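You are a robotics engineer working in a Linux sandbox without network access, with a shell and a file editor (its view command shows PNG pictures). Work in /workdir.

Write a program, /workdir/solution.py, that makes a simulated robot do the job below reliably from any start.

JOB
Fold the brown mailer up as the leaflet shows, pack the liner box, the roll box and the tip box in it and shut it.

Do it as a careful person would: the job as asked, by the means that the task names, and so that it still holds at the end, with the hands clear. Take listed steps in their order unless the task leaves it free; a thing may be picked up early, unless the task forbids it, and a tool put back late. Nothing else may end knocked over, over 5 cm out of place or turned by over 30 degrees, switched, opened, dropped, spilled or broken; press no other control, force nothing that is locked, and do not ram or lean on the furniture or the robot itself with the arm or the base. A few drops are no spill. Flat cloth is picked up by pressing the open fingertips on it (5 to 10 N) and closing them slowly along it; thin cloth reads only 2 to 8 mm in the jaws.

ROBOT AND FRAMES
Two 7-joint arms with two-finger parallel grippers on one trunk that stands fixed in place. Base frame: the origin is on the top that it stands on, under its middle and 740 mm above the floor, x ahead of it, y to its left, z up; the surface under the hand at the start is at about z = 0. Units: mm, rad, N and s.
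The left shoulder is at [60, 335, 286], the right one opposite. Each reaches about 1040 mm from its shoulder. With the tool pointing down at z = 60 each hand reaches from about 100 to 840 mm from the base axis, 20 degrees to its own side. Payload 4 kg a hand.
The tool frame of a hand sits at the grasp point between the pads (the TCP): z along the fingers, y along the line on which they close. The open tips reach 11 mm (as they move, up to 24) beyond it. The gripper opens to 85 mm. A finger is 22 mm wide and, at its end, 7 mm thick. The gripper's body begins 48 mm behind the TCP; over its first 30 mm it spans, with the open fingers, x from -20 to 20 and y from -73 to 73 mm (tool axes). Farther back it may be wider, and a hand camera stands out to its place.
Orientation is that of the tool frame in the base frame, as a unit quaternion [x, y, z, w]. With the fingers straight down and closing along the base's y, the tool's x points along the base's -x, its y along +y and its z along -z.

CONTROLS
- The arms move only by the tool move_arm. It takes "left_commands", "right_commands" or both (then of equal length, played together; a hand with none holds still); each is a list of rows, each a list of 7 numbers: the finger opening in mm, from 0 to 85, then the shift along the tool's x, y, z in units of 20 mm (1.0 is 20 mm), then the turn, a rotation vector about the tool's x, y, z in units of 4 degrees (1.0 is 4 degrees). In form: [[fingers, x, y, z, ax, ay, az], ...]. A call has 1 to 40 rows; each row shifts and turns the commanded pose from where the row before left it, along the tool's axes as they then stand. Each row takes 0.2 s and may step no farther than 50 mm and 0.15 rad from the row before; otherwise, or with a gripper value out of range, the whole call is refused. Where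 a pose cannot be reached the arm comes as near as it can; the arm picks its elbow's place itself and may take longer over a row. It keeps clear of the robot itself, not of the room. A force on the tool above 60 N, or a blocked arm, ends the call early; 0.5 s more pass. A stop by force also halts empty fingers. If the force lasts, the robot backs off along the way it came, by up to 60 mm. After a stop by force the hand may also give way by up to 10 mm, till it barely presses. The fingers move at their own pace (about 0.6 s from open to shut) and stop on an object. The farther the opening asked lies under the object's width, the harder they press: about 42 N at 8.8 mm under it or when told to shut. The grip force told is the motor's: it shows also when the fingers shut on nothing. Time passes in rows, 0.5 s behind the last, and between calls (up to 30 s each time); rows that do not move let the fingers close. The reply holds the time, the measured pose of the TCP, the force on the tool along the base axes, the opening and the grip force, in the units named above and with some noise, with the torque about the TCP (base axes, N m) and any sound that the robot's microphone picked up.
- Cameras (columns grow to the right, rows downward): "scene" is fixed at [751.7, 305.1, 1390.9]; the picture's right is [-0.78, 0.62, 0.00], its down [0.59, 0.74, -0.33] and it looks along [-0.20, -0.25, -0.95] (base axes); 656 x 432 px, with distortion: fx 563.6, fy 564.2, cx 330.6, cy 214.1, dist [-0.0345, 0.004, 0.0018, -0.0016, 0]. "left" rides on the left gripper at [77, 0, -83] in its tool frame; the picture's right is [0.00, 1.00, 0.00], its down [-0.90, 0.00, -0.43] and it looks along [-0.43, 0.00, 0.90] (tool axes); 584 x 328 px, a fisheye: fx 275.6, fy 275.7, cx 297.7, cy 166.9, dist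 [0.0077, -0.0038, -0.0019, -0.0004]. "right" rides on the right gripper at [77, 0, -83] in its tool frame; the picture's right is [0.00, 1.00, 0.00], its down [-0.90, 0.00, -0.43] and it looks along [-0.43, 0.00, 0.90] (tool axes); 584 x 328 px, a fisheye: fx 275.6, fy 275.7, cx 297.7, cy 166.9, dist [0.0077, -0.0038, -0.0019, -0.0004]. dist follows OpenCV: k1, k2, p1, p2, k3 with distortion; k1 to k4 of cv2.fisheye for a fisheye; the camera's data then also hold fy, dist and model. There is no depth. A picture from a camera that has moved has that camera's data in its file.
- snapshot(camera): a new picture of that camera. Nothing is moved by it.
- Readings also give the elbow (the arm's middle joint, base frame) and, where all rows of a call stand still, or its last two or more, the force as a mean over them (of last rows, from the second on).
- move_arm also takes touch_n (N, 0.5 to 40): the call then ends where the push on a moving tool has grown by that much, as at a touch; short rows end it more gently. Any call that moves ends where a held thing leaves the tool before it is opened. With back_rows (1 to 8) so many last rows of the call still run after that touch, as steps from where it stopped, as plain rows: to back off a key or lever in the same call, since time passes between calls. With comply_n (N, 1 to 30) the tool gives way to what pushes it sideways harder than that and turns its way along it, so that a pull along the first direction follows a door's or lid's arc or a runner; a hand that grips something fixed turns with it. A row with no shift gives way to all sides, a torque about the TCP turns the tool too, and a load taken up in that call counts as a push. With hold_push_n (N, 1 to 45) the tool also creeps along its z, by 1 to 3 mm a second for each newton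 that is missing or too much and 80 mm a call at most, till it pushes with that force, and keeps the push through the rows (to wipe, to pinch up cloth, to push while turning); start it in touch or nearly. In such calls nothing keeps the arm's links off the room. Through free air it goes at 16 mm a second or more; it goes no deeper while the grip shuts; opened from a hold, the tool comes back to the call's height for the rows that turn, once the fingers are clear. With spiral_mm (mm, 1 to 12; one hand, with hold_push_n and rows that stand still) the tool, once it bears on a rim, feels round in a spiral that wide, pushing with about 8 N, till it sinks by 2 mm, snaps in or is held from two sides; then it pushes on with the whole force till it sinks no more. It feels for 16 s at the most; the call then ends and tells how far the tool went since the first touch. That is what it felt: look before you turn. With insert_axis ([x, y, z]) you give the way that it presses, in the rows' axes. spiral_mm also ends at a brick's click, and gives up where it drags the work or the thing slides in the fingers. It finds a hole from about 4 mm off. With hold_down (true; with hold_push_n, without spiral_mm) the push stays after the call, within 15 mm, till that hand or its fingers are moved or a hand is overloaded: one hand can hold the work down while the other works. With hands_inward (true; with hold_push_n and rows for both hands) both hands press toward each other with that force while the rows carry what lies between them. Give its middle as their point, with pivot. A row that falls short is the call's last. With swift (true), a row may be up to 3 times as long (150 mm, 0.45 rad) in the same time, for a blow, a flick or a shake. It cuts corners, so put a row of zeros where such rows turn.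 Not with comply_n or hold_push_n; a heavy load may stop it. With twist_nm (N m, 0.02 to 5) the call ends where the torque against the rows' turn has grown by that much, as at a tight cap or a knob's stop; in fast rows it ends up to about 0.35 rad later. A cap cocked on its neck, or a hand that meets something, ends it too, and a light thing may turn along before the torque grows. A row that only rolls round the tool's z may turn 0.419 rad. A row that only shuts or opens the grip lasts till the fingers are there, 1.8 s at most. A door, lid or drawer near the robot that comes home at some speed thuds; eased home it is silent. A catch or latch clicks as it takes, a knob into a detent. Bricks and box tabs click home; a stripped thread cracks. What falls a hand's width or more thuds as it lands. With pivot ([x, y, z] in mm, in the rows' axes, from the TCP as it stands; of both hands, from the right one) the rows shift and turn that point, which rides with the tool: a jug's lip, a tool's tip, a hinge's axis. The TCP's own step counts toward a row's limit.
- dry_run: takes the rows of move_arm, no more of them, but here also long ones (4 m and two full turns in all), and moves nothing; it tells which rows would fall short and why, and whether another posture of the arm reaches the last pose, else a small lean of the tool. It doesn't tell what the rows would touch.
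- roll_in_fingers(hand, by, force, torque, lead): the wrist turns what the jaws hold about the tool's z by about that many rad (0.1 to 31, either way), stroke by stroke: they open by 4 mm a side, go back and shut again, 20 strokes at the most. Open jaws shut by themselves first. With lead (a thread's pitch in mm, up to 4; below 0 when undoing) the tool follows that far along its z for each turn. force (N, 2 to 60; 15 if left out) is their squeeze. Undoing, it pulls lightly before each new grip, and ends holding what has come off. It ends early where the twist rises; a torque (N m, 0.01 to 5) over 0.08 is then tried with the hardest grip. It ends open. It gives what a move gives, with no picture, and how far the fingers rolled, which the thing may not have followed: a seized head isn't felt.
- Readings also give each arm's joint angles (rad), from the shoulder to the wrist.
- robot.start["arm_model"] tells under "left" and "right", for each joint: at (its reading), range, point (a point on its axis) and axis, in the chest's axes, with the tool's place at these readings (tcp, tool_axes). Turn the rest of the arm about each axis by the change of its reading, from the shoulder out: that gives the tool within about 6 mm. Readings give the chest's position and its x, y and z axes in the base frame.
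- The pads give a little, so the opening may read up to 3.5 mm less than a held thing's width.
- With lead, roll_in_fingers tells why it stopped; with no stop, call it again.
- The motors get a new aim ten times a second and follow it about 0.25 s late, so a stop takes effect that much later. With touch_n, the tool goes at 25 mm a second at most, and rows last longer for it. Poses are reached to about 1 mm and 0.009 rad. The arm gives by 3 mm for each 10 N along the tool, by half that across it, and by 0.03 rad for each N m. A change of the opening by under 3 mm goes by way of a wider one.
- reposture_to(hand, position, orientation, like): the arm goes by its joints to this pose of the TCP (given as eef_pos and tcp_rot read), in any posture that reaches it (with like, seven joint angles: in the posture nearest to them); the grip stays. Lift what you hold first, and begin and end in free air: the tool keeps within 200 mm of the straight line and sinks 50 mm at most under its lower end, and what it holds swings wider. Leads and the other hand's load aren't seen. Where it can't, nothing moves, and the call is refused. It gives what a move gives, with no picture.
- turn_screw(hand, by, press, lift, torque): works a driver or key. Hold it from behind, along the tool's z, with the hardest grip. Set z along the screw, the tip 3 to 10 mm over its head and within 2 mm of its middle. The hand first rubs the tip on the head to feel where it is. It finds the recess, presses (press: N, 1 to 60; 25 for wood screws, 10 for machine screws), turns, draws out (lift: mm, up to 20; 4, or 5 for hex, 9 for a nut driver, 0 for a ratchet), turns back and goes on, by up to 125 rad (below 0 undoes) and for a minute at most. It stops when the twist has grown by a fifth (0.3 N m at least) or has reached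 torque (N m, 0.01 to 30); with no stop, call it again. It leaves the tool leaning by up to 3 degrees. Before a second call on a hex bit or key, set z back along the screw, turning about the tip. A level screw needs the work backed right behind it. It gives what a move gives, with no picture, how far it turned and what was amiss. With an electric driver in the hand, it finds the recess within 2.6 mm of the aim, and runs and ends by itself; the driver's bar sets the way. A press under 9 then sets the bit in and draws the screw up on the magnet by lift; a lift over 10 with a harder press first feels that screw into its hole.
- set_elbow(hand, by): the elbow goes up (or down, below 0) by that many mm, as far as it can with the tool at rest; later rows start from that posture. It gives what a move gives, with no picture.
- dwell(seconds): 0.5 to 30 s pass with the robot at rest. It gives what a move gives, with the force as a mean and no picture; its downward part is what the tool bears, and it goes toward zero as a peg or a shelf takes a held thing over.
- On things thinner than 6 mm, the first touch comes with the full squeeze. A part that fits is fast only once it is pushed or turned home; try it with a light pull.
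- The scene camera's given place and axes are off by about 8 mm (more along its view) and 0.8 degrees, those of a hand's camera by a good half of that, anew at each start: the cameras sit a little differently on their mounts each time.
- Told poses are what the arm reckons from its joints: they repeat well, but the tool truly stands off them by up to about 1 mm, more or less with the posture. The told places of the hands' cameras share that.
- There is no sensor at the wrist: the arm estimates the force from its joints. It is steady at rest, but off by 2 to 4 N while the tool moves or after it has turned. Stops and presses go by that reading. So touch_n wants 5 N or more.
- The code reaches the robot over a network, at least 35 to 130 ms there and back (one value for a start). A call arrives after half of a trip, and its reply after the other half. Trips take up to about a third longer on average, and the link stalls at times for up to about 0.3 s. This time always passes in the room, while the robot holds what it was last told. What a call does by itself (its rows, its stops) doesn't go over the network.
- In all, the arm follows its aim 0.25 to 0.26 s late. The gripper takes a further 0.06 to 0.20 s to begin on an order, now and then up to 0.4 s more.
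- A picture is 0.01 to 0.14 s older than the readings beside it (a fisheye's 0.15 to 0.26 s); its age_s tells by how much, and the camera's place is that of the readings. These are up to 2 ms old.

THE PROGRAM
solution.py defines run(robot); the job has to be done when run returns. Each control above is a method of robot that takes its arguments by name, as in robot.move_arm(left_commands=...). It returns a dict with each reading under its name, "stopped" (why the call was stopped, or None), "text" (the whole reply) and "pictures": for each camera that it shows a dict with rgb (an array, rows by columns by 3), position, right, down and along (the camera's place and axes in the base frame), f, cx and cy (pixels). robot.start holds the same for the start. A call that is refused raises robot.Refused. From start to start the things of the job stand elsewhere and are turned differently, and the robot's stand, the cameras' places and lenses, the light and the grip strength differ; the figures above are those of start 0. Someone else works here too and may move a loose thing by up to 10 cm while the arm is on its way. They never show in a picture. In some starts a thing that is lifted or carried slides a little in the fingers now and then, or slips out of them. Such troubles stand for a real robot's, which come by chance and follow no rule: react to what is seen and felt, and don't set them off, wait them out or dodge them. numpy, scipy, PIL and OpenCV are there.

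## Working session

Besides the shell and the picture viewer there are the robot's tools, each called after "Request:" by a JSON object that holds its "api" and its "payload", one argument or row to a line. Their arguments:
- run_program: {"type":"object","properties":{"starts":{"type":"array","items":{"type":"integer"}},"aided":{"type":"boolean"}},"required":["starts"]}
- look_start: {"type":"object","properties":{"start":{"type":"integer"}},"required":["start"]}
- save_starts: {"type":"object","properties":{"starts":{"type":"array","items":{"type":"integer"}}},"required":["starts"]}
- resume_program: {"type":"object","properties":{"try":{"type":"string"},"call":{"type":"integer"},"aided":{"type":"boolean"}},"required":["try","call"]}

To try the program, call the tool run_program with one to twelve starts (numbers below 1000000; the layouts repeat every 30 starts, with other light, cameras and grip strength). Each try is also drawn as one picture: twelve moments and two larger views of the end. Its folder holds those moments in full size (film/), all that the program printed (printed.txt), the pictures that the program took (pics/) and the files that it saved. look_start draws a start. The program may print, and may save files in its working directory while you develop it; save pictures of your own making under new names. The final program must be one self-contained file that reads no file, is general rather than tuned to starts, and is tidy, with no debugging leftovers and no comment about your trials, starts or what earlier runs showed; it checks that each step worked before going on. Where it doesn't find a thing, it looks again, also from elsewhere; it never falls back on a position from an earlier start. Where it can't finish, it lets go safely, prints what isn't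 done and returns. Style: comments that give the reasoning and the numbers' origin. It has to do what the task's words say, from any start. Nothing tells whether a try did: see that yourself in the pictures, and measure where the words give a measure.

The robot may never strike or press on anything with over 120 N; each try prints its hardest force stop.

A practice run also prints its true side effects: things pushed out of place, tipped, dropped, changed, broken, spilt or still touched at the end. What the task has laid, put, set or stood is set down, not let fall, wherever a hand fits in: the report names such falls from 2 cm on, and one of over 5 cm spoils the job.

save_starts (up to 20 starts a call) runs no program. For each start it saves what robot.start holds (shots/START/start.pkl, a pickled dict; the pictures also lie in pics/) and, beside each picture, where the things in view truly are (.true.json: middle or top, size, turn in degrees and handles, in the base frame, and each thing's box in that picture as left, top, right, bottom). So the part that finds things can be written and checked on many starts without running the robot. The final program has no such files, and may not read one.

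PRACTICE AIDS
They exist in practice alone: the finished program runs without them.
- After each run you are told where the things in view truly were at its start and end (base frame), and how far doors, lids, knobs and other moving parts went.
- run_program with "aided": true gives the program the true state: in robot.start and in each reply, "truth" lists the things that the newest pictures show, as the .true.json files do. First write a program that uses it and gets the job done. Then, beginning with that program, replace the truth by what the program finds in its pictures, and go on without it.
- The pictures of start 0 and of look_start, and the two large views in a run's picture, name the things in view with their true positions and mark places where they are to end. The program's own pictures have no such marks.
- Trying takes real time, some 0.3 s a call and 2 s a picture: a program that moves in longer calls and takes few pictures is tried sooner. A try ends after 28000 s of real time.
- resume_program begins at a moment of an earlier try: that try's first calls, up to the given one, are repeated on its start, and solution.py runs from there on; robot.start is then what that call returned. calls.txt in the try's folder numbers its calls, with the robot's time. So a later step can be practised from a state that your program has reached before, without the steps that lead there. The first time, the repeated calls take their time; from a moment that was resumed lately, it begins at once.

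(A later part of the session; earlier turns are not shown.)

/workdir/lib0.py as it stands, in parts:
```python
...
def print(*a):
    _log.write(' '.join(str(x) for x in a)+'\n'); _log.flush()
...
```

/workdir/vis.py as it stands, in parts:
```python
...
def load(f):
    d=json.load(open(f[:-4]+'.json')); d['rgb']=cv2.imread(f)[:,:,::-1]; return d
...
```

Request:
{"api": "run_program", "payload": {
  "starts": [3,8,19,21,23,26],
  "aided": true
}}

```text
start 3: the program crashed; ended at 2 s after 3 calls; force stops 0; side effects: none; picture: runs/040_start3/film.png
truly, at the start (base frame, mm): brown mailer middle [354.0, -222.0, 2.0], turned 89.0 degrees; liner box middle [233.0, 77.0, 8.0], turned -12.0 degrees; brown mailer inside top [350.0, -222.0, 3.0], turned 89.0 degrees; roll box middle [379.0, 158.0, 8.0], turned -86.0 degrees; tip box middle [261.0, -588.0, 8.0], turned 21.0 degrees; brown mailer right wall top middle [356.0, -49.0, 2.0], turned to 0.0 degrees (shut 90.0, open 0.0); brown mailer right inner wall middle [356.0, -11.0, 2.0], turned to 0.0 degrees (shut 90.0, open 0.0); brown mailer right outer wall middle [355.0, -88.0, 2.0], turned to -0.0 degrees (shut 90.0, open 0.0); brown mailer left inner wall middle [352.0, -433.0, 2.0], turned to 0.0 degrees (shut 90.0, open 0.0); brown mailer right front ear middle [448.0, -102.0, 2.0], turned to -0.0 degrees (shut 90.0, open 0.0); brown mailer left wall top middle [352.0, -395.0, 2.0], turned to 0.0 degrees (shut 90.0, open 0.0); brown mailer right back ear middle [262.0, -100.0, 2.0], turned to 0.0 degrees (shut 90.0, open 0.0); brown mailer left outer wall middle [353.0, -356.0, 2.0], turned to -0.0 degrees (shut 90.0, open 0.0); brown mailer left front ear middle [446.0,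 -344.0, 2.0], turned to -0.0 degrees (shut 90.0, open 0.0); brown mailer left back ear middle [260.0, -342.0, 2.0], turned to 0.0 degrees (shut 90.0, open 0.0); brown mailer front wall middle [448.0, -223.0, 2.0], turned to -0.0 degrees (shut 90.0, open 0.0)
truly, at the end (base frame, mm): brown mailer middle [354.0, -222.0, 2.0], turned 89.0 degrees; liner box middle [233.0, 77.0, 8.0], turned -12.0 degrees; brown mailer inside top [350.0, -222.0, 3.0], turned 89.0 degrees; roll box middle [379.0, 158.0, 8.0], turned -86.0 degrees; tip box middle [261.0, -588.0, 8.0], turned 21.0 degrees; brown mailer left outer wall middle [353.0, -356.0, 2.0], turned to -0.0 degrees (shut 90.0, open 0.0); brown mailer left wall top middle [352.0, -395.0, 2.0], turned to 0.0 degrees (shut 90.0, open 0.0); brown mailer right inner wall middle [356.0, -11.0, 2.0], turned to 0.0 degrees (shut 90.0, open 0.0); brown mailer left front ear middle [446.0, -344.0, 2.0], turned to -0.0 degrees (shut 90.0, open 0.0); brown mailer left inner wall middle [352.0, -433.0, 2.0], turned to 0.0 degrees (shut 90.0, open 0.0); brown mailer right wall top middle [356.0, -49.0, 2.0], turned to 0.0 degrees (shut 90.0, open 0.0); brown mailer left back ear middle [260.0, -342.0, 2.0], turned to 0.0 degrees (shut 90.0, open 0.0); brown mailer right outer wall middle [355.0, -88.0, 2.0], turned to -0.0 degrees (shut 90.0, open 0.0); brown mailer front wall middle [448.0, -223.0, 2.0], turned to -0.0 degrees (shut 90.0, open 0.0); brown mailer back wall middle [259.0, -221.0, 2.0], turned to -0.0 degrees (shut 90.0, open 0.0); brown mailer right back ear middle [262.0, -100.0, 2.0], turned to 0.0 degrees (shut 90.0, open 0.0)
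truly, parts that move: brown mailer right wall top turns from 90 (shut) to 0 (open) degrees: 0 at the start, 0 to 0 on the way, 0 at the end; brown mailer right inner wall turns from 90 (shut) to 0 (open) degrees: 0 at the start, 0 to 0 on the way, 0 at the end; brown mailer right outer wall turns from 90 (shut) to 0 (open) degrees: -0 at the start, -0 to -0 on the way, -0 at the end; brown mailer left inner wall turns from 90 (shut) to 0 (open) degrees: 0 at the start, 0 to 0 on the way, 0 at the end; brown mailer right front ear turns from 90 (shut) to 0 (open) degrees: -0 at the start, -0 to -0 on the way, -0 at the end; brown mailer left wall top turns from 90 (shut) to 0 (open) degrees: 0 at the start, 0 to 0 on the way, 0 at the end; brown mailer right back ear turns from 90 (shut) to 0 (open) degrees: 0 at the start, 0 to 0 on the way, 0 at the end; brown mailer left outer wall turns from 90 (shut) to 0 (open) degrees: -0 at the start, -0 to -0 on the way, -0 at the end
Traceback (most recent call last):
  File "solution.py", line 11, in run
    pair(330,180); pair(480,0); pair(240,0)
    ~~~~^^^^^^^^^
  File "solution.py", line 10, in pair
    print('pair',x,az,g.last['t'],time.time()-t0); joints(g)
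                      ~~~~~~^^^^^
KeyError: 't'

start 8: the program crashed; ended at 3 s after 3 calls; force stops 0; side effects: none; picture: runs/040_start8/film.png
truly, at the start (base frame, mm): brown mailer middle [395.0, 87.0, 2.0], turned 150.0 degrees; liner box middle [179.0, 329.0, 8.0], turned 44.0 degrees; brown mailer inside top [393.0, 84.0, 3.0], turned 150.0 degrees; roll box middle [108.0, 94.0, 8.0], turned 88.0 degrees; tip box middle [659.0, -103.0, 8.0], turned -139.0 degrees; brown mailer left back ear middle [452.0, -55.0, 2.0], turned to 0.0 degrees (shut 90.0, open 0.0); brown mailer left lid wing middle [398.0, -132.0, 2.0], turned to 0.0 degrees (shut 90.0, open 0.0); brown mailer left outer wall middle [510.0, 19.0, 2.0], turned to -0.0 degrees (shut 90.0, open 0.0); brown mailer left wall top middle [544.0, 0.0, 2.0], turned to 0.0 degrees (shut 90.0, open 0.0); brown mailer back wall middle [347.0, 6.0, 2.0], turned to -0.0 degrees (shut 90.0, open 0.0); brown mailer lid middle [300.0, -75.0, 2.0], turned to -0.0 degrees (shut 90.0, open 0.0); brown mailer left inner wall middle [577.0, -20.0, 2.0], turned to 0.0 degrees (shut 90.0, open 0.0); brown mailer front wall middle [443.0, 168.0, 2.0], turned to 0.0 degrees (shut 90.0, open 0.0); brown mailer tuck flap middle [255.0, -151.0, 2.0], turned to -0.0 degrees (shut 90.0, open 0.0); brown mailer right front ear middle [337.0, 229.0, 2.0], turned to -0.0 degrees (shut 90.0, open 0.0); brown mailer left front ear middle [547.0, 106.0, 2.0], turned to -0.0 degrees (shut 90.0, open 0.0)
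truly, at the end (base frame, mm): brown mailer middle [395.0, 87.0, 2.0], turned 150.0 degrees; liner box middle [179.0, 329.0, 8.0], turned 44.0 degrees; brown mailer inside top [393.0, 84.0, 3.0], turned 150.0 degrees; roll box middle [108.0, 94.0, 8.0], turned 88.0 degrees; tip box middle [659.0, -103.0, 8.0], turned -139.0 degrees; brown mailer right outer wall middle [279.0, 155.0, 2.0], turned to -0.0 degrees (shut 90.0, open 0.0); brown mailer left lid wing middle [398.0, -132.0, 2.0], turned to 0.0 degrees (shut 90.0, open 0.0); brown mailer tuck flap middle [255.0, -151.0, 2.0], turned to -0.0 degrees (shut 90.0, open 0.0); brown mailer lid middle [300.0, -75.0, 2.0], turned to -0.0 degrees (shut 90.0, open 0.0); brown mailer right front ear middle [337.0, 229.0, 2.0], turned to -0.0 degrees (shut 90.0, open 0.0); brown mailer right wall top middle [246.0, 175.0, 2.0], turned to 0.0 degrees (shut 90.0, open 0.0); brown mailer front wall middle [443.0, 168.0, 2.0], turned to 0.0 degrees (shut 90.0, open 0.0); brown mailer right back ear middle [243.0, 68.0, 2.0], turned to 0.0 degrees (shut 90.0, open 0.0); brown mailer right inner wall middle [213.0, 194.0, 2.0], turned to 0.0 degrees (shut 90.0, open 0.0); brown mailer back wall middle [347.0, 6.0, 2.0], turned to -0.0 degrees (shut 90.0, open 0.0); brown mailer left back ear middle [452.0, -55.0, 2.0], turned to 0.0 degrees (shut 90.0, open 0.0)
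truly, parts that move: brown mailer left back ear turns from 90 (shut) to 0 (open) degrees: 0 at the start, 0 to 0 on the way, 0 at the end; brown mailer left lid wing turns from 90 (shut) to 0 (open) degrees: 0 at the start, 0 to 0 on the way, 0 at the end; brown mailer left outer wall turns from 90 (shut) to 0 (open) degrees: -0 at the start, -0 to -0 on the way, -0 at the end; brown mailer left wall top turns from 90 (shut) to 0 (open) degrees: 0 at the start, 0 to 0 on the way, 0 at the end; brown mailer back wall turns from 90 (shut) to 0 (open) degrees: -0 at the start, -0 to -0 on the way, -0 at the end; brown mailer lid turns from 90 (shut) to 0 (open) degrees: -0 at the start, -0 to -0 on the way, -0 at the end; brown mailer left inner wall turns from 90 (shut) to 0 (open) degrees: 0 at the start, 0 to 0 on the way, 0 at the end; brown mailer front wall turns from 90 (shut) to 0 (open) degrees: 0 at the start, 0 to 0 on the way, 0 at the end
Traceback (most recent call last):
  File "solution.py", line 11, in run
    pair(330,180); pair(480,0); pair(240,0)
    ~~~~^^^^^^^^^
  File "solution.py", line 10, in pair
    print('pair',x,az,g.last['t'],time.time()-t0); joints(g)
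                      ~~~~~~^^^^^
KeyError: 't'

start 19: the program crashed; ended at 5 s after 3 calls; force stops 0; side effects: none; picture: runs/040_start19/film.png
truly, at the start (base frame, mm): brown mailer middle [257.0, -190.0, 2.0], turned 72.0 degrees; liner box middle [440.0, 20.0, 8.0], turned -120.0 degrees; brown mailer inside top [253.0, -189.0, 3.0], turned 72.0 degrees; roll box middle [372.0, 153.0, 8.0], turned -29.0 degrees; tip box middle [280.0, -626.0, 8.0], turned -42.0 degrees; brown mailer right inner wall middle [321.0, 11.0, 2.0], turned to 0.0 degrees (shut 90.0, open 0.0); brown mailer right wall top middle [309.0, -25.0, 2.0], turned to 0.0 degrees (shut 90.0, open 0.0); brown mailer right front ear middle [382.0, -102.0, 2.0], turned to -0.0 degrees (shut 90.0, open 0.0); brown mailer right outer wall middle [298.0, -62.0, 2.0], turned to -0.0 degrees (shut 90.0, open 0.0); brown mailer right back ear middle [205.0, -46.0, 2.0], turned to 0.0 degrees (shut 90.0, open 0.0); brown mailer front wall middle [347.0, -218.0, 2.0], turned to 0.0 degrees (shut 90.0, open 0.0); brown mailer back wall middle [167.0, -161.0, 2.0], turned to -0.0 degrees (shut 90.0, open 0.0); brown mailer right lid wing middle [113.0, -25.0, 2.0], turned to 0.0 degrees (shut 90.0, open 0.0); brown mailer left front ear middle [309.0, -334.0, 2.0], turned to -0.0 degrees (shut 90.0, open 0.0); brown mailer lid middle [78.0, -133.0, 2.0], turned to -0.0 degrees (shut 90.0, open 0.0); brown mailer left outer wall middle [216.0, -317.0, 2.0], turned to -0.0 degrees (shut 90.0, open 0.0)
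truly, at the end (base frame, mm): brown mailer middle [257.0, -190.0, 2.0], turned 72.0 degrees; liner box middle [440.0, 20.0, 8.0], turned -120.0 degrees; brown mailer inside top [253.0, -189.0, 3.0], turned 72.0 degrees; roll box middle [372.0, 153.0, 8.0], turned -29.0 degrees; tip box middle [280.0, -626.0, 8.0], turned -42.0 degrees; brown mailer right front ear middle [382.0, -102.0, 2.0], turned to -0.0 degrees (shut 90.0, open 0.0); brown mailer front wall middle [347.0, -218.0, 2.0], turned to 0.0 degrees (shut 90.0, open 0.0); brown mailer right outer wall middle [298.0, -62.0, 2.0], turned to -0.0 degrees (shut 90.0, open 0.0); brown mailer right wall top middle [309.0, -25.0, 2.0], turned to 0.0 degrees (shut 90.0, open 0.0); brown mailer right inner wall middle [321.0, 11.0, 2.0], turned to 0.0 degrees (shut 90.0, open 0.0); brown mailer right back ear middle [205.0, -46.0, 2.0], turned to 0.0 degrees (shut 90.0, open 0.0); brown mailer back wall middle [167.0, -161.0, 2.0], turned to -0.0 degrees (shut 90.0, open 0.0); brown mailer left front ear middle [309.0, -334.0, 2.0], turned to -0.0 degrees (shut 90.0, open 0.0); brown mailer left outer wall middle [216.0, -317.0, 2.0], turned to -0.0 degrees (shut 90.0, open 0.0); brown mailer left back ear middle [131.0, -277.0, 2.0], turned to 0.0 degrees (shut 90.0, open 0.0); brown mailer left wall top middle [204.0, -354.0, 2.0], turned to 0.0 degrees (shut 90.0, open 0.0)
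truly, parts that move: brown mailer right inner wall turns from 90 (shut) to 0 (open) degrees: 0 at the start, 0 to 0 on the way, 0 at the end; brown mailer right wall top turns from 90 (shut) to 0 (open) degrees: 0 at the start, 0 to 0 on the way, 0 at the end; brown mailer right front ear turns from 90 (shut) to 0 (open) degrees: -0 at the start, -0 to -0 on the way, -0 at the end; brown mailer right outer wall turns from 90 (shut) to 0 (open) degrees: -0 at the start, -0 to -0 on the way, -0 at the end; brown mailer right back ear turns from 90 (shut) to 0 (open) degrees: 0 at the start, 0 to 0 on the way, 0 at the end; brown mailer front wall turns from 90 (shut) to 0 (open) degrees: 0 at the start, 0 to 0 on the way, 0 at the end; brown mailer back wall turns from 90 (shut) to 0 (open) degrees: -0 at the start, -0 to -0 on the way, -0 at the end; brown mailer right lid wing turns from 90 (shut) to 0 (open) degrees: 0 at the start, 0 to 0 on the way, 0 at the end
Traceback (most recent call last):
  File "solution.py", line 11, in run
    pair(330,180); pair(480,0); pair(240,0)
    ~~~~^^^^^^^^^
  File "solution.py", line 10, in pair
    print('pair',x,az,g.last['t'],time.time()-t0); joints(g)
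                      ~~~~~~^^^^^
KeyError: 't'

start 21: the program crashed; ended at 4 s after 3 calls; force stops 0; side effects: none; picture: runs/040_start21/film.png
truly, at the start (base frame, mm): brown mailer middle [416.0, 159.0, 2.0], turned 130.0 degrees; liner box middle [39.0, 121.0, 8.0], turned 95.0 degrees; brown mailer inside top [413.0, 156.0, 3.0], turned 130.0 degrees; roll box middle [192.0, 385.0, 8.0], turned 0.0 degrees; tip box middle [668.0, -297.0, 8.0], turned 50.0 degrees; brown mailer left back ear middle [424.0, 6.0, 2.0], turned to 0.0 degrees (shut 90.0, open 0.0); brown mailer left lid wing middle [347.0, -49.0, 2.0], turned to 0.0 degrees (shut 90.0, open 0.0); brown mailer back wall middle [344.0, 97.0, 2.0], turned to -0.0 degrees (shut 90.0, open 0.0); brown mailer lid middle [273.0, 37.0, 2.0], turned to -0.0 degrees (shut 90.0, open 0.0); brown mailer left outer wall middle [503.0, 57.0, 2.0], turned to -0.0 degrees (shut 90.0, open 0.0); brown mailer left wall top middle [528.0, 27.0, 2.0], turned to 0.0 degrees (shut 90.0, open 0.0); brown mailer tuck flap middle [205.0, -21.0, 2.0], turned to -0.0 degrees (shut 90.0, open 0.0); brown mailer left inner wall middle [553.0, -2.0, 2.0], turned to 0.0 degrees (shut 90.0, open 0.0); brown mailer right front ear middle [408.0, 312.0, 2.0], turned to -0.0 degrees (shut 90.0, open 0.0); brown mailer right lid wing middle [199.0, 124.0, 2.0], turned to 0.0 degrees (shut 90.0, open 0.0); brown mailer right back ear middle [266.0, 191.0, 2.0], turned to 0.0 degrees (shut 90.0, open 0.0)
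truly, at the end (base frame, mm): brown mailer middle [416.0, 159.0, 2.0], turned 130.0 degrees; liner box middle [39.0, 121.0, 8.0], turned 95.0 degrees; brown mailer inside top [413.0, 156.0, 3.0], turned 130.0 degrees; roll box middle [192.0, 385.0, 8.0], turned 0.0 degrees; tip box middle [668.0, -297.0, 8.0], turned 50.0 degrees; brown mailer back wall middle [344.0, 97.0, 2.0], turned to -0.0 degrees (shut 90.0, open 0.0); brown mailer right back ear middle [266.0, 191.0, 2.0], turned to 0.0 degrees (shut 90.0, open 0.0); brown mailer left lid wing middle [347.0, -49.0, 2.0], turned to 0.0 degrees (shut 90.0, open 0.0); brown mailer right outer wall middle [329.0, 261.0, 2.0], turned to -0.0 degrees (shut 90.0, open 0.0); brown mailer lid middle [273.0, 37.0, 2.0], turned to -0.0 degrees (shut 90.0, open 0.0); brown mailer right lid wing middle [199.0, 124.0, 2.0], turned to 0.0 degrees (shut 90.0, open 0.0); brown mailer right wall top middle [304.0, 290.0, 2.0], turned to 0.0 degrees (shut 90.0, open 0.0); brown mailer left back ear middle [424.0, 6.0, 2.0], turned to 0.0 degrees (shut 90.0, open 0.0); brown mailer front wall middle [488.0, 220.0, 2.0], turned to -0.0 degrees (shut 90.0, open 0.0); brown mailer right inner wall middle [279.0, 320.0, 2.0], turned to 0.0 degrees (shut 90.0, open 0.0); brown mailer right front ear middle [408.0, 312.0, 2.0], turned to -0.0 degrees (shut 90.0, open 0.0)
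truly, parts that move: brown mailer left back ear turns from 90 (shut) to 0 (open) degrees: 0 at the start, 0 to 0 on the way, 0 at the end; brown mailer left lid wing turns from 90 (shut) to 0 (open) degrees: 0 at the start, 0 to 0 on the way, 0 at the end; brown mailer back wall turns from 90 (shut) to 0 (open) degrees: -0 at the start, -0 to -0 on the way, -0 at the end; brown mailer lid turns from 90 (shut) to 0 (open) degrees: -0 at the start, -0 to -0 on the way, -0 at the end; brown mailer left outer wall turns from 90 (shut) to 0 (open) degrees: -0 at the start, -0 to -0 on the way, -0 at the end; brown mailer left wall top turns from 90 (shut) to 0 (open) degrees: 0 at the start, 0 to 0 on the way, 0 at the end; brown mailer tuck flap turns from 90 (shut) to 0 (open) degrees: -0 at the start, -0 to -0 on the way, -0 at the end; brown mailer left inner wall turns from 90 (shut) to 0 (open) degrees: 0 at the start, 0 to 0 on the way, 0 at the end
Traceback (most recent call last):
  File "solution.py", line 11, in run
    pair(330,180); pair(480,0); pair(240,0)
    ~~~~^^^^^^^^^
  File "solution.py", line 10, in pair
    print('pair',x,az,g.last['t'],time.time()-t0); joints(g)
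                      ~~~~~~^^^^^
KeyError: 't'

start 23: the program crashed; ended at 3 s after 3 calls; force stops 0; side effects: none; picture: runs/040_start23/film.png
truly, at the start (base frame, mm): brown mailer middle [509.0, -80.0, 2.0], turned 120.0 degrees; liner box middle [172.0, 30.0, 8.0], turned 78.0 degrees; brown mailer inside top [505.0, -82.0, 3.0], turned 120.0 degrees; roll box middle [95.0, 165.0, 8.0], turned 154.0 degrees; tip box middle [754.0, -200.0, 8.0], turned -105.0 degrees; brown mailer right front ear middle [530.0, 72.0, 2.0], turned to -0.0 degrees (shut 90.0, open 0.0); brown mailer left back ear middle [488.0, -231.0, 2.0], turned to 0.0 degrees (shut 90.0, open 0.0); brown mailer left lid wing middle [402.0, -271.0, 2.0], turned to 0.0 degrees (shut 90.0, open 0.0); brown mailer right inner wall middle [405.0, 104.0, 2.0], turned to 0.0 degrees (shut 90.0, open 0.0); brown mailer right wall top middle [424.0, 71.0, 2.0], turned to 0.0 degrees (shut 90.0, open 0.0); brown mailer left outer wall middle [575.0, -196.0, 2.0], turned to -0.0 degrees (shut 90.0, open 0.0); brown mailer right outer wall middle [443.0, 37.0, 2.0], turned to -0.0 degrees (shut 90.0, open 0.0); brown mailer left wall top middle [594.0, -230.0, 2.0], turned to 0.0 degrees (shut 90.0, open 0.0); brown mailer left inner wall middle [613.0, -263.0, 2.0], turned to 0.0 degrees (shut 90.0, open 0.0); brown mailer back wall middle [427.0, -126.0, 2.0], turned to -0.0 degrees (shut 90.0, open 0.0); brown mailer lid middle [346.0, -172.0, 2.0], turned to -0.0 degrees (shut 90.0, open 0.0)
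truly, at the end (base frame, mm): brown mailer middle [509.0, -80.0, 2.0], turned 120.0 degrees; liner box middle [172.0, 30.0, 8.0], turned 78.0 degrees; brown mailer inside top [505.0, -82.0, 3.0], turned 120.0 degrees; roll box middle [95.0, 165.0, 8.0], turned 154.0 degrees; tip box middle [754.0, -200.0, 8.0], turned -105.0 degrees; brown mailer lid middle [346.0, -172.0, 2.0], turned to -0.0 degrees (shut 90.0, open 0.0); brown mailer right inner wall middle [405.0, 104.0, 2.0], turned to 0.0 degrees (shut 90.0, open 0.0); brown mailer right lid wing middle [290.0, -73.0, 2.0], turned to 0.0 degrees (shut 90.0, open 0.0); brown mailer tuck flap middle [268.0, -216.0, 2.0], turned to -0.0 degrees (shut 90.0, open 0.0); brown mailer back wall middle [427.0, -126.0, 2.0], turned to -0.0 degrees (shut 90.0, open 0.0); brown mailer right wall top middle [424.0, 71.0, 2.0], turned to 0.0 degrees (shut 90.0, open 0.0); brown mailer right back ear middle [368.0, -20.0, 2.0], turned to 0.0 degrees (shut 90.0, open 0.0); brown mailer left lid wing middle [402.0, -271.0, 2.0], turned to 0.0 degrees (shut 90.0, open 0.0); brown mailer right outer wall middle [443.0, 37.0, 2.0], turned to -0.0 degrees (shut 90.0, open 0.0); brown mailer left back ear middle [488.0, -231.0, 2.0], turned to 0.0 degrees (shut 90.0, open 0.0); brown mailer right front ear middle [530.0, 72.0, 2.0], turned to -0.0 degrees (shut 90.0, open 0.0)
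truly, parts that move: brown mailer right front ear turns from 90 (shut) to 0 (open) degrees: -0 at the start, -0 to -0 on the way, -0 at the end; brown mailer left back ear turns from 90 (shut) to 0 (open) degrees: 0 at the start, 0 to 0 on the way, 0 at the end; brown mailer left lid wing turns from 90 (shut) to 0 (open) degrees: 0 at the start, 0 to 0 on the way, 0 at the end; brown mailer right inner wall turns from 90 (shut) to 0 (open) degrees: 0 at the start, 0 to 0 on the way, 0 at the end; brown mailer right wall top turns from 90 (shut) to 0 (open) degrees: 0 at the start, 0 to 0 on the way, 0 at the end; brown mailer left outer wall turns from 90 (shut) to 0 (open) degrees: -0 at the start, -0 to -0 on the way, -0 at the end; brown mailer right outer wall turns from 90 (shut) to 0 (open) degrees: -0 at the start, -0 to -0 on the way, -0 at the end; brown mailer left wall top turns from 90 (shut) to 0 (open) degrees: 0 at the start, 0 to 0 on the way, 0 at the end
Traceback (most recent call last):
  File "solution.py", line 11, in run
    pair(330,180); pair(480,0); pair(240,0)
    ~~~~^^^^^^^^^
  File "solution.py", line 10, in pair
    print('pair',x,az,g.last['t'],time.time()-t0); joints(g)
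                      ~~~~~~^^^^^
KeyError: 't'

start 26: the program crashed; ended at 4 s after 3 calls; force stops 0; side effects: none; picture: runs/040_start26/film.png
truly, at the start (base frame, mm): brown mailer middle [481.0, -153.0, 2.0], turned 111.0 degrees; liner box middle [304.0, 103.0, 8.0], turned -91.0 degrees; brown mailer inside top [478.0, -154.0, 3.0], turned 111.0 degrees; roll box middle [516.0, 52.0, 8.0], turned -158.0 degrees; tip box middle [442.0, -582.0, 8.0], turned -135.0 degrees; brown mailer right front ear middle [525.0, -6.0, 2.0], turned to -0.0 degrees (shut 90.0, open 0.0); brown mailer right outer wall middle [433.0, -28.0, 2.0], turned to -0.0 degrees (shut 90.0, open 0.0); brown mailer left inner wall middle [557.0, -350.0, 2.0], turned to 0.0 degrees (shut 90.0, open 0.0); brown mailer right wall top middle [420.0, 9.0, 2.0], turned to 0.0 degrees (shut 90.0, open 0.0); brown mailer right inner wall middle [406.0, 44.0, 2.0], turned to 0.0 degrees (shut 90.0, open 0.0); brown mailer front wall middle [569.0, -119.0, 2.0], turned to 0.0 degrees (shut 90.0, open 0.0); brown mailer left wall top middle [543.0, -314.0, 2.0], turned to 0.0 degrees (shut 90.0, open 0.0); brown mailer left back ear middle [438.0, -299.0, 2.0], turned to 0.0 degrees (shut 90.0, open 0.0); brown mailer left outer wall middle [529.0, -278.0, 2.0], turned to -0.0 degrees (shut 90.0, open 0.0); brown mailer left lid wing middle [347.0, -326.0, 2.0], turned to 0.0 degrees (shut 90.0, open 0.0); brown mailer right back ear middle [351.0, -73.0, 2.0], turned to 0.0 degrees (shut 90.0, open 0.0)
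truly, at the end (base frame, mm): brown mailer middle [481.0, -153.0, 2.0], turned 111.0 degrees; liner box middle [304.0, 103.0, 8.0], turned -91.0 degrees; brown mailer inside top [478.0, -154.0, 3.0], turned 111.0 degrees; roll box middle [516.0, 52.0, 8.0], turned -158.0 degrees; tip box middle [442.0, -582.0, 8.0], turned -135.0 degrees; brown mailer back wall middle [393.0, -187.0, 2.0], turned to -0.0 degrees (shut 90.0, open 0.0); brown mailer right lid wing middle [266.0, -114.0, 2.0], turned to 0.0 degrees (shut 90.0, open 0.0); brown mailer lid middle [306.0, -220.0, 2.0], turned to -0.0 degrees (shut 90.0, open 0.0); brown mailer right back ear middle [351.0, -73.0, 2.0], turned to 0.0 degrees (shut 90.0, open 0.0); brown mailer right inner wall middle [406.0, 44.0, 2.0], turned to 0.0 degrees (shut 90.0, open 0.0); brown mailer tuck flap middle [223.0, -252.0, 2.0], turned to -0.0 degrees (shut 90.0, open 0.0); brown mailer right outer wall middle [433.0, -28.0, 2.0], turned to -0.0 degrees (shut 90.0, open 0.0); brown mailer right wall top middle [420.0, 9.0, 2.0], turned to 0.0 degrees (shut 90.0, open 0.0); brown mailer left lid wing middle [347.0, -326.0, 2.0], turned to 0.0 degrees (shut 90.0, open 0.0); brown mailer left back ear middle [438.0, -299.0, 2.0], turned to 0.0 degrees (shut 90.0, open 0.0); brown mailer left outer wall middle [529.0, -278.0, 2.0], turned to -0.0 degrees (shut 90.0, open 0.0)
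truly, parts that move: brown mailer right front ear turns from 90 (shut) to 0 (open) degrees: -0 at the start, -0 to -0 on the way, -0 at the end; brown mailer right outer wall turns from 90 (shut) to 0 (open) degrees: -0 at the start, -0 to -0 on the way, -0 at the end; brown mailer left inner wall turns from 90 (shut) to 0 (open) degrees: 0 at the start, 0 to 0 on the way, 0 at the end; brown mailer right wall top turns from 90 (shut) to 0 (open) degrees: 0 at the start, 0 to 0 on the way, 0 at the end; brown mailer right inner wall turns from 90 (shut) to 0 (open) degrees: 0 at the start, 0 to 0 on the way, 0 at the end; brown mailer front wall turns from 90 (shut) to 0 (open) degrees: 0 at the start, 0 to 0 on the way, 0 at the end; brown mailer left wall top turns from 90 (shut) to 0 (open) degrees: 0 at the start, 0 to 0 on the way, 0 at the end; brown mailer left back ear turns from 90 (shut) to 0 (open) degrees: 0 at the start, 0 to 0 on the way, 0 at the end
Traceback (most recent call last):
  File "solution.py", line 11, in run
    pair(330,180); pair(480,0); pair(240,0)
    ~~~~^^^^^^^^^
  File "solution.py", line 10, in pair
    print('pair',x,az,g.last['t'],time.time()-t0); joints(g)
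                      ~~~~~~^^^^^
KeyError: 't'
```

```bash
cd /workdir; for d in runs/04*; do echo $d; grep -E 'wall|end|TEXT|missing' $d/log.txt | cut -c1-200; done; ls runs/040*/pics
```

```text
runs/040_start19
wall 1798019133.2145808
runs/040_start21
wall 1798019158.8886178
runs/040_start23
wall 1798019132.5024052
runs/040_start26
wall 1798019158.8242679
runs/040_start3
wall 1798019132.538985
   TEXT right hand out of reach, approached as far as the arm can: row 5 (row 5: joint 7 at its end (1 is at the shoulder); short by 14.0 mm and 0.0 rad)
runs/040_start8
wall 1798019133.2938712
runs/040_start19/pics:
000_left.json
000_left.png
000_right.json
000_right.png
000_scene.json
000_scene.png
003_left.json
003_left.png
004_right.json
004_right.png

runs/040_start21/pics:
000_left.json
000_left.png
000_right.json
000_right.png
000_scene.json
000_scene.png
002_left.json
002_left.png
003_right.json
003_right.png

runs/040_start23/pics:
000_left.json
000_left.png
000_right.json
000_right.png
000_scene.json
000_scene.png
002_left.json
002_left.png
003_right.json
003_right.png

runs/040_start26/pics:
000_left.json
000_left.png
000_right.json
000_right.png
000_scene.json
000_scene.png
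002_left.json
002_left.png
003_right.json
003_right.png

runs/040_start3/pics:
000_left.json
000_left.png
000_right.json
000_right.png
000_scene.json
000_scene.png
002_left.json
002_left.png
003_right.json
003_right.png

runs/040_start8/pics:
000_left.json
000_left.png
000_right.json
000_right.png
000_scene.json
000_scene.png
002_left.json
002_left.png
003_right.json
003_right.png
```

```bash
cd /workdir
python - <<'E'
import pickle,numpy as np
np.set_printoptions(precision=0,suppress=True,linewidth=200)
for n in range(30):
    s=pickle.load(open(f'shots/{n}/start.pkl','rb'))
    if n==0: print([k for k in s])
    print(n,np.degrees(s['left_joint angles']),np.degrees(s['right_joint angles']),np.array(s['right_elbow']))
E
cat runs/040_start3/calls.txt | cut -c1-300; python - <<'E'
import json; print({k:v for k,v in json.load(open('/workdir/runs/040_start3/pics/003_right.json')).items()})
E
```

```text
['stopped', 'text', 't', 'left_eef_pos', 'left_tcp_rot', 'left_contact_force', 'left_moment', 'left_finger_gap', 'left_grip_force', 'left_joint angles', 'left_elbow', 'right_eef_pos', 'right_tcp_rot', 'right_contact_force', 'right_moment', 'right_finger_gap', 'right_grip_force', 'right_joint angles', 'right_elbow', 'chest position', 'chest axes', 'pictures', 'arm_model']
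0 [ -1.  21. -38.  88.  13.  76. 141.] [-36.  38. -81.  89.  38.  85. 134.] [ 260. -489.  620.]
1 [ -0.  21. -39.  87.  14.  76. 140.] [-10.  20. -46.  94.  15.  72. 141.] [ 197. -363.  682.]
2 [-43.  36. -75.  83.  35.  87. 149.] [ -5.  22. -41.  94.  15.  70. 140.] [ 211. -350.  678.]
3 [ 52.  23.   5.  71.  -2.  86. 133.] [   3.    8.   34.   93.   -5.   80. -148.] [ 123. -334.  702.]
4 [-43.  21. -79.  98.  21.  78. 140.] [ -8.  16. -40.  88.  10.  80. 147.] [ 167. -352.  692.]
5 [-36.  27. -78. 100.  27.  76. 132.] [ -3.  21. -39.  95.  14.  69. 141.] [ 208. -345.  679.]
6 [ 18.  37. -25.  58.  15.  88. 141.] [112. -32.  67. 103.  29.  90. 133.] [ 148. -527.  647.]
7 [-41.  34. -76.  94.  33.  79. 141.] [ -6.  19. -42.  86.  12.  80. 143.] [ 188. -350.  686.]
8 [  31.   26.   55.   87.  -22.   78. -154.] [  9.  23. -32.  83.  12.  78. 138.] [ 223. -310.  673.]
9 [  29.   27.   43.   92.  -19.   69. -163.] [  9.  24. -31.  86.  13.  73. 138.] [ 229. -309.  671.]
10 [-30.  34. -69.  88.  32.  80. 139.] [-19.  27. -49.  87.  21.  76. 149.] [ 233. -399.  663.]
11 [-41.  32. -77.  89.  32.  83. 142.] [ -9.  19. -46.  90.  14.  77. 142.] [ 191. -359.  685.]
12 [ 33.  29.  -7.  78.   4.  72. 140.] [  44.   24.   84.  103.  -25.   76. -134.] [ 197. -214.  667.]
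13 [ -6.  13. -34.  90.   8.  79. 151.] [-35.  38. -80.  88.  37.  85. 135.] [ 260. -485.  622.]
14 [-24.  33. -63.  84.  30.  80. 140.] [ 25.  12. -17.  87.   4.  81. 138.] [ 140. -299.  698.]
15 [ 25.  29. -17.  83.   9.  69. 137.] [  48.   20.   79.   91.  -20.   85. -147.] [ 169. -226.  679.]
16 [-14.  29. -45.  88.  21.  72. 146.] [-14.  20. -48.  97.  16.  70. 142.] [ 194. -371.  683.]
17 [ -7.  21. -42.  98.  15.  67. 141.] [-14.  20. -49.  98.  16.  69. 141.] [ 196. -372.  682.]
18 [ 33.  42.  -6.  48.   4.  90. 142.] [  49.   27.   83.  100.  -27.   78. -140.] [ 198. -190.  658.]
19 [ 52.  24.   8.  89.  -4.  68. 137.] [  -9.   29.   32.   80.  -15.   75. -138.] [ 264. -369.  652.]
20 [  4.  22. -37.  84.  14.  78. 139.] [-17.  28. -51.  81.  22.  81. 146.] [ 244. -395.  659.]
21 [   8.   35.   41.   78.  -23.   75. -146.] [ 46.  24.   1.  90.  -0.  66. 134.] [ 180. -212.  671.]
22 [-16.  11. -42.  91.   8.  81. 153.] [ 10.  24. -31.  85.  13.  74. 138.] [ 227. -308.  672.]
23 [ -4.  34. -41.  82.  22.  72. 141.] [-34.  39. -76.  93.  38.  79. 134.] [ 270. -484.  617.]
24 [  0.  20. -39.  83.  12.  81. 141.] [-21.  20. -55.  99.  17.  70. 142.] [ 186. -388.  683.]
25 [  0.  13. -27.  91.   6.  78. 152.] [-13.  20. -48.  96.  16.  71. 141.] [ 197. -369.  682.]
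26 [ 25.  39. -18.  50.  12.  93. 141.] [  10.   26.   48.   81.  -19.   82. -142.] [ 247. -306.  662.]
27 [ -2.  19. -36.  94.  12.  71. 144.] [-18.  30. -49.  90.  24.  71. 145.] [ 254. -402.  653.]
28 [ -4.  20. -41.  86.  13.  79. 142.] [ -2.  19. -39.  86.  12.  79. 142.] [ 195. -342.  684.]
29 [  26.   33.   48.   80.  -24.   78. -157.] [  6.  22. -34.  84.  12.  77. 140.] [ 214. -321.  677.]
1 2.2 s move_arm
2 2.3 s snapshot
3 2.3 s snapshot
{'position': [289.1, -353.8, 414.5], 'right': [0.0031, 1.0, -0.0011], 'down': [0.9027, -0.0024, 0.4303], 'along': [0.4303, -0.0023, -0.9027], 'f': 275.6, 'cx': 297.7, 'cy': 166.9, 'fy': 275.7, 'dist': [0.0077, -0.0038, -0.0019, -0.0004], 'model': 'fisheye', 'age_s': 0.192}
```

```bash
cd /workdir
cat runs/*/log.txt 2>/dev/null | grep TEXT | sed -E 's/[-0-9.]+/#/g; s/left|right/H/g' | cut -c1-330 | sort | uniq -c | sort -rn | head -24; grep -c RESYNC runs/03*/log.txt; cat runs/039*/log.txt | sed -E 's/ +/ /g; s/\[ /[/g; s/ \]/]/g' | cut -c1-170 | grep -v '^| *$' | head -70
```

```text
     27    TEXT hardest press of base, trunk or arm so far: # N stops so far: #, the hardest at # N
     21    TEXT stopped in row # (H hand): the force on the tool changed by as much as was asked; the commanded pose now lies on the row's line, as far along as the tool got
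     16    TEXT H hand out of reach, approached as far as the arm can: row # (row #: joint #, # at its end (# is at the shoulder); short by # mm and # rad)
     15    TEXT H hand out of reach, approached as far as the arm can: row # (row #: joint # at its end (# is at the shoulder); short by # mm and # rad)
      7    TEXT hardest press of base, trunk or arm so far: # N stops so far: #
      6    TEXT stopped in row # (H hand): the held thing H the tool; the commanded pose is now the measured one
      5    TEXT ['the H upper arm leant on something, up to # N', 'hardest press of base, trunk or arm so far: # N']
      5    TEXT ['hardest press of base, trunk or arm so far: # N']
      4    TEXT stopped in row # (H hand): the force on the tool passed its limit at # N (the readings are from after the stop); the commanded pose is now the measured one
      3    TEXT hardest press of base, trunk or arm so far: # N stops so far: #, the hardest at # N stopped in row # (H hand): the force on the tool passed its limit at # N (the readings are from after the stop); the commanded pose is now the measured one
      2    TEXT the H forearm leant on something, up to # N hardest press of base, trunk or arm so far: # N stops so far: # stopped in row # (H hand): the arm was blocked (forearm on something outside); the commanded pose is now the measured one
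      2    TEXT heard: click, click
      2    TEXT hardest press of base, trunk or arm so far: # N stops so far: #, the hardest at # N stopped in row # (H hand): the force on the tool passed its limit at # N (the readings are from after the stop) (hand on the other arm); the commanded pose is now the measured one
      2    TEXT ['the H upper arm leant on something, up to # N']
      2    TEXT ['H hand out of reach, approached as far as the arm can: row # (row #: the arm would meet the other arm; short by # mm and # rad)', 'the H upper arm leant on something, up to # N', 'hardest press of base, trunk or arm so far: # N']
      1    TEXT hardest press of base, trunk or arm so far: # N stops so far: #, the hardest at # N stopped in row # (H hand): the force on the tool changed by as much as was asked; the commanded pose now lies on the row's line, as far along as the tool got
      1    TEXT ['stops so far: #, the hardest at # N', 'stopped in row # (H hand): the force on the tool passed its limit at # N (the readings are from after the stop); the commanded pose is now the measured one']
      1    TEXT ['stopped in row # (H hand): the held thing H the tool; the commanded pose is now the measured one']
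      1    TEXT H hand out of reach, approached as far as the arm can: row # (row #: the arm would meet the other arm; short by # mm and # rad)
runs/030_start27/log.txt:0
runs/031_start27/log.txt:0
runs/032_start27/log.txt:0
runs/033_start27/log.txt:4
runs/034_start27/log.txt:0
runs/035_start27/log.txt:0
runs/036_start27/log.txt:3
runs/037_start27/log.txt:1
runs/038_start27/log.txt:0
runs/039_start27/log.txt:4
frame [354. -2. 0.] -89.0
#181 L tip [-32.8 88.6 199.9] err [-0.8 0.7 0.5] F [0 1 -1] gap 2.8 33.3 (r F [-2 0 -4]) | lid -5 TF -3 
#182 L tip [-33. 89.8 199.7] err [-1. 1.7 0.3] F [-2 2 16] gap 2.8 33.7 (r F [-2 0 -5]) | 
#184 (l F [-3 2 15]) R tip [131.2 52.7 134.3] err [0.9 -0. -1.3] F [-2 2 -5] | BW 90 lid -13 RLW 39 TF 0 
#185 (l F [-2 4 15]) R tip [76.8 28.1 140.1] err [0.9 -0. -1.1] F [0 -1 -5] | RLW 114 
#186 (l F [-1 4 14]) R tip [49. 45.7 136.1] err [-0.1 -0.1 -1.] F [-1 -2 -4] | RLW 158 
#187 dwell 10 l F [-1 4 14] r F [-1 -3 -4] | 
#188 (l F [-2 4 17]) R tip [186.6 -14.1 168.1] err [0.6 -0.3 -1.2] F [-3 -2 -4] | RLW 94 
#190 L tip [-31.7 84.3 191.3] err [0.3 -3.9 -10.6] F [1 0 0] gap 40.0 0.1 RESYNC (r F [-2 -2 -4]) | lid -8 
#191 L tip [-220.1 -19.5 275.8] err [-0.2 0.4 0.] F [1 1 0] (r F [-1 -2 -4]) | 
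frame [354. -2. 0.] -89.0
#194 R tip [32.6 88. 198.2] err [0.5 0.3 -1.3] F [2 -1 -1] gap 2.8 33.4 | lid -14 
#195 R tip [32.6 89.1 197.8] err [0.6 1.1 -1.6] F [4 4 16] gap 2.8 33.8 | 
#198 L tip [-131.7 53.9 135.3] err [-1.3 1.2 -0.2] F [-2 2 2] (r F [2 3 16]) | LLW 38 lid -16 TF 2 
#199 L tip [-76.6 28.2 141.6] err [-0.6 0. 0.4] F [-1 0 2] (r F [1 4 16]) | LLW 115 
#200 L tip [-49.7 45.5 137.9] err [-0.5 -0.4 0.7] F [0 -3 0] (r F [2 4 16]) | LLW 158 
#201 dwell 10 l F [-1 -3 0] r F [2 4 15] | 
#202 L tip [-186.5 -12.2 170.] err [-0.5 1.6 0.6] F [0 0 1] (r F [2 4 15]) | LLW 94 
frame [353. -2. 0.] -89.0
#206 L tip [-95.4 -21. 47.8] err [-0.7 1. -0.3] F [-1 -1 1] gap 9.6 25.6 (r F [2 4 15]) | 
#207 L tip [-95.2 -20.9 47.6] err [-0.6 0.9 -0.5] F [-3 -3 19] gap 9.6 25.8 (r F [2 4 15]) | 
#208 (l F [-2 -2 20]) R tip [32.6 105.5 189.1] err [0.7 0.1 -1.8] F [2 3 11] gap 3.1 33.5 | lid -28 TF 39 
#209 (l F [-3 -2 20]) R tip [32.7 127.8 159.] err [0.9 1.1 -3.8] F [3 7 10] gap 3.1 33.4 | lid -48 TF 103 
#210 dwell 10 l F [-3 -5 19] r F [2 6 6] | M [0 -2 2] y-1 t0 
#211 (l F [-2 -4 17]) R tip [33.5 76.6 192.8] err [1.3 1.1 -2.5] F [3 5 13] gap 2.8 33.8 | M [0 -2 2] y-1 t0 lid -18 TF 62 
#212 (l F [-2 -5 19]) R tip [32.4 22.4 237.7] err [0.3 -3. -8.6] F [-1 1 -2] gap 39.7 0.1 RESYNC | M [0 -2 2] y-1 t0 
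| M [0 -2 2] y-1 t0 
#214 L tip [-95.3 -20.6 42.2] err [0. 0.9 -6.4] F [-1 0 2] gap 27.6 0.0 RESYNC | M [0 -2 2] y-1 t0 LIW 87 LWT 92 
#215 L tip [-94.5 -42.7 100.2] err [0.2 -0.9 0.2] F [-1 0 2] gap 27.6 0.0 | M [0 -2 2] y-1 t0 
frame [351. -2. 0.] -90.0
#217 L tip [-102. -36.2 70.6] err [0.8 -1.1 -11.5] F [0 -3 25] | 
 q [0.13, 0.41, -0.33, 2.42, -1.04, 0.24, -0.98] [2.35, 0.71, 1.68, 2.18, -0.36, 0.48, -2.15] [226.1 313. 672.] [-127.9 -123.9 601.]
#219 (l F [1 -2 25]) R tip [24.7 -35.4 157.4] err [-0.3 -0.1 -0.] F [0 0 1] gap 58.3 0.7 | lid 42 TF 60 
#220 (l F [1 -2 24]) R tip [24.6 -20.1 108.1] err [-0.4 -0.7 0.7] F [-1 -2 1] gap 53.6 1.5 | lid 51 TF 113 
 TEXT stopped in row 5 (right hand): the held thing left the tool; the commanded pose is now the measured one
#221 (l F [1 -2 24]) R tip [24.6 -23.9 96.1] err [-0.4 0.4 1.] F [0 -2 -1] gap 53.3 1.2 | lid 60 
#222 (l F [0 -2 24]) R tip [24.6 -24. 95.] err [-0.4 0.5 0.] F [-1 -2 -1] gap 53.3 1.6 | 
#223 (l F [0 -2 25]) R tip [24.5 -31.1 97.5] err [-0.5 3. 1.5] F [0 1 1] gap 60.5 1.6 RESYNC | lid 64 TF 107 
#224 (l F [0 -2 25]) R tip [25.3 -43.4 95.9] err [0.3 -0.6 0.] F [-1 3 1] gap 70.7 0.9 | lid 75 TF 102 
#225 (l F [0 -3 25]) R tip [25.4 -49.8 89.3] err [0.4 -0.6 -0.1] F [0 4 2] gap 70.7 1.7 | lid 82 TF 97 
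#227 (l F [0 -3 25]) R tip [25.6 -51.4 82.] err [0.6 -1.4 -0.9] F [0 3 2] gap 70.7 1.1 | lid 88 
#229 (l F [0 -3 25]) R tip [25.5 -51.2 78.5] err [0.5 -1.1 -0.4] F [0 1 3] gap 70.4 0.9 | lid 91 
#231 dwell 3 l F [0 -2 25] r F [0 1 3] | 
#232 (l F [0 -2 25]) R tip [25.5 -48.7 96.7] err [0.5 -1.2 -1.5] F [1 0 -3] gap 70.4 0.0 | 
#234 dwell 5 l F [0 -2 25] r F [0 0 -2] | 
#235 (l F [0 -2 25]) R tip [25.9 -51.4 79.1] err [0.8 -1.3 -1.1] F [0 0 0] gap 70.4 0.1 | 
#236 (l F [0 -2 25]) R tip [25.2 -46.7 75.1] err [0.2 3. -5.7] F [1 5 8] gap 72.5 4.9 | 
#238 dwell 15 l F [0 -1 25] r F [0 3 4] | 
#240 (l F [0 -2 25]) R tip [25.6 -50.7 114.5] err [0.2 0.7 -0.3] F [0 1 -1] gap 70.4 0.0 | 
#242 dwell 5 l F [0 -2 25] r F [0 1 -1] | 
#244 L tip [-102.7 -35. 107.9] err [-0.1 1. 0.3] F [1 -1 -1] | 
```

```bash
cd /workdir; python - <<'E'
import cv2,numpy as np
a=cv2.imread('shots/19/pics/000_scene.png'); b=cv2.imread('shots/3/pics/000_scene.png')
c=[cv2.imread(f'runs/040_start{n}/pics/{k}.png') for n,k in((19,'003_left'),(19,'004_right'))]
cv2.imwrite('v/a.png',np.vstack([np.hstack([a,b]),cv2.resize(np.hstack(c),(1312,368))]))
E
```

```text
(no output)
```

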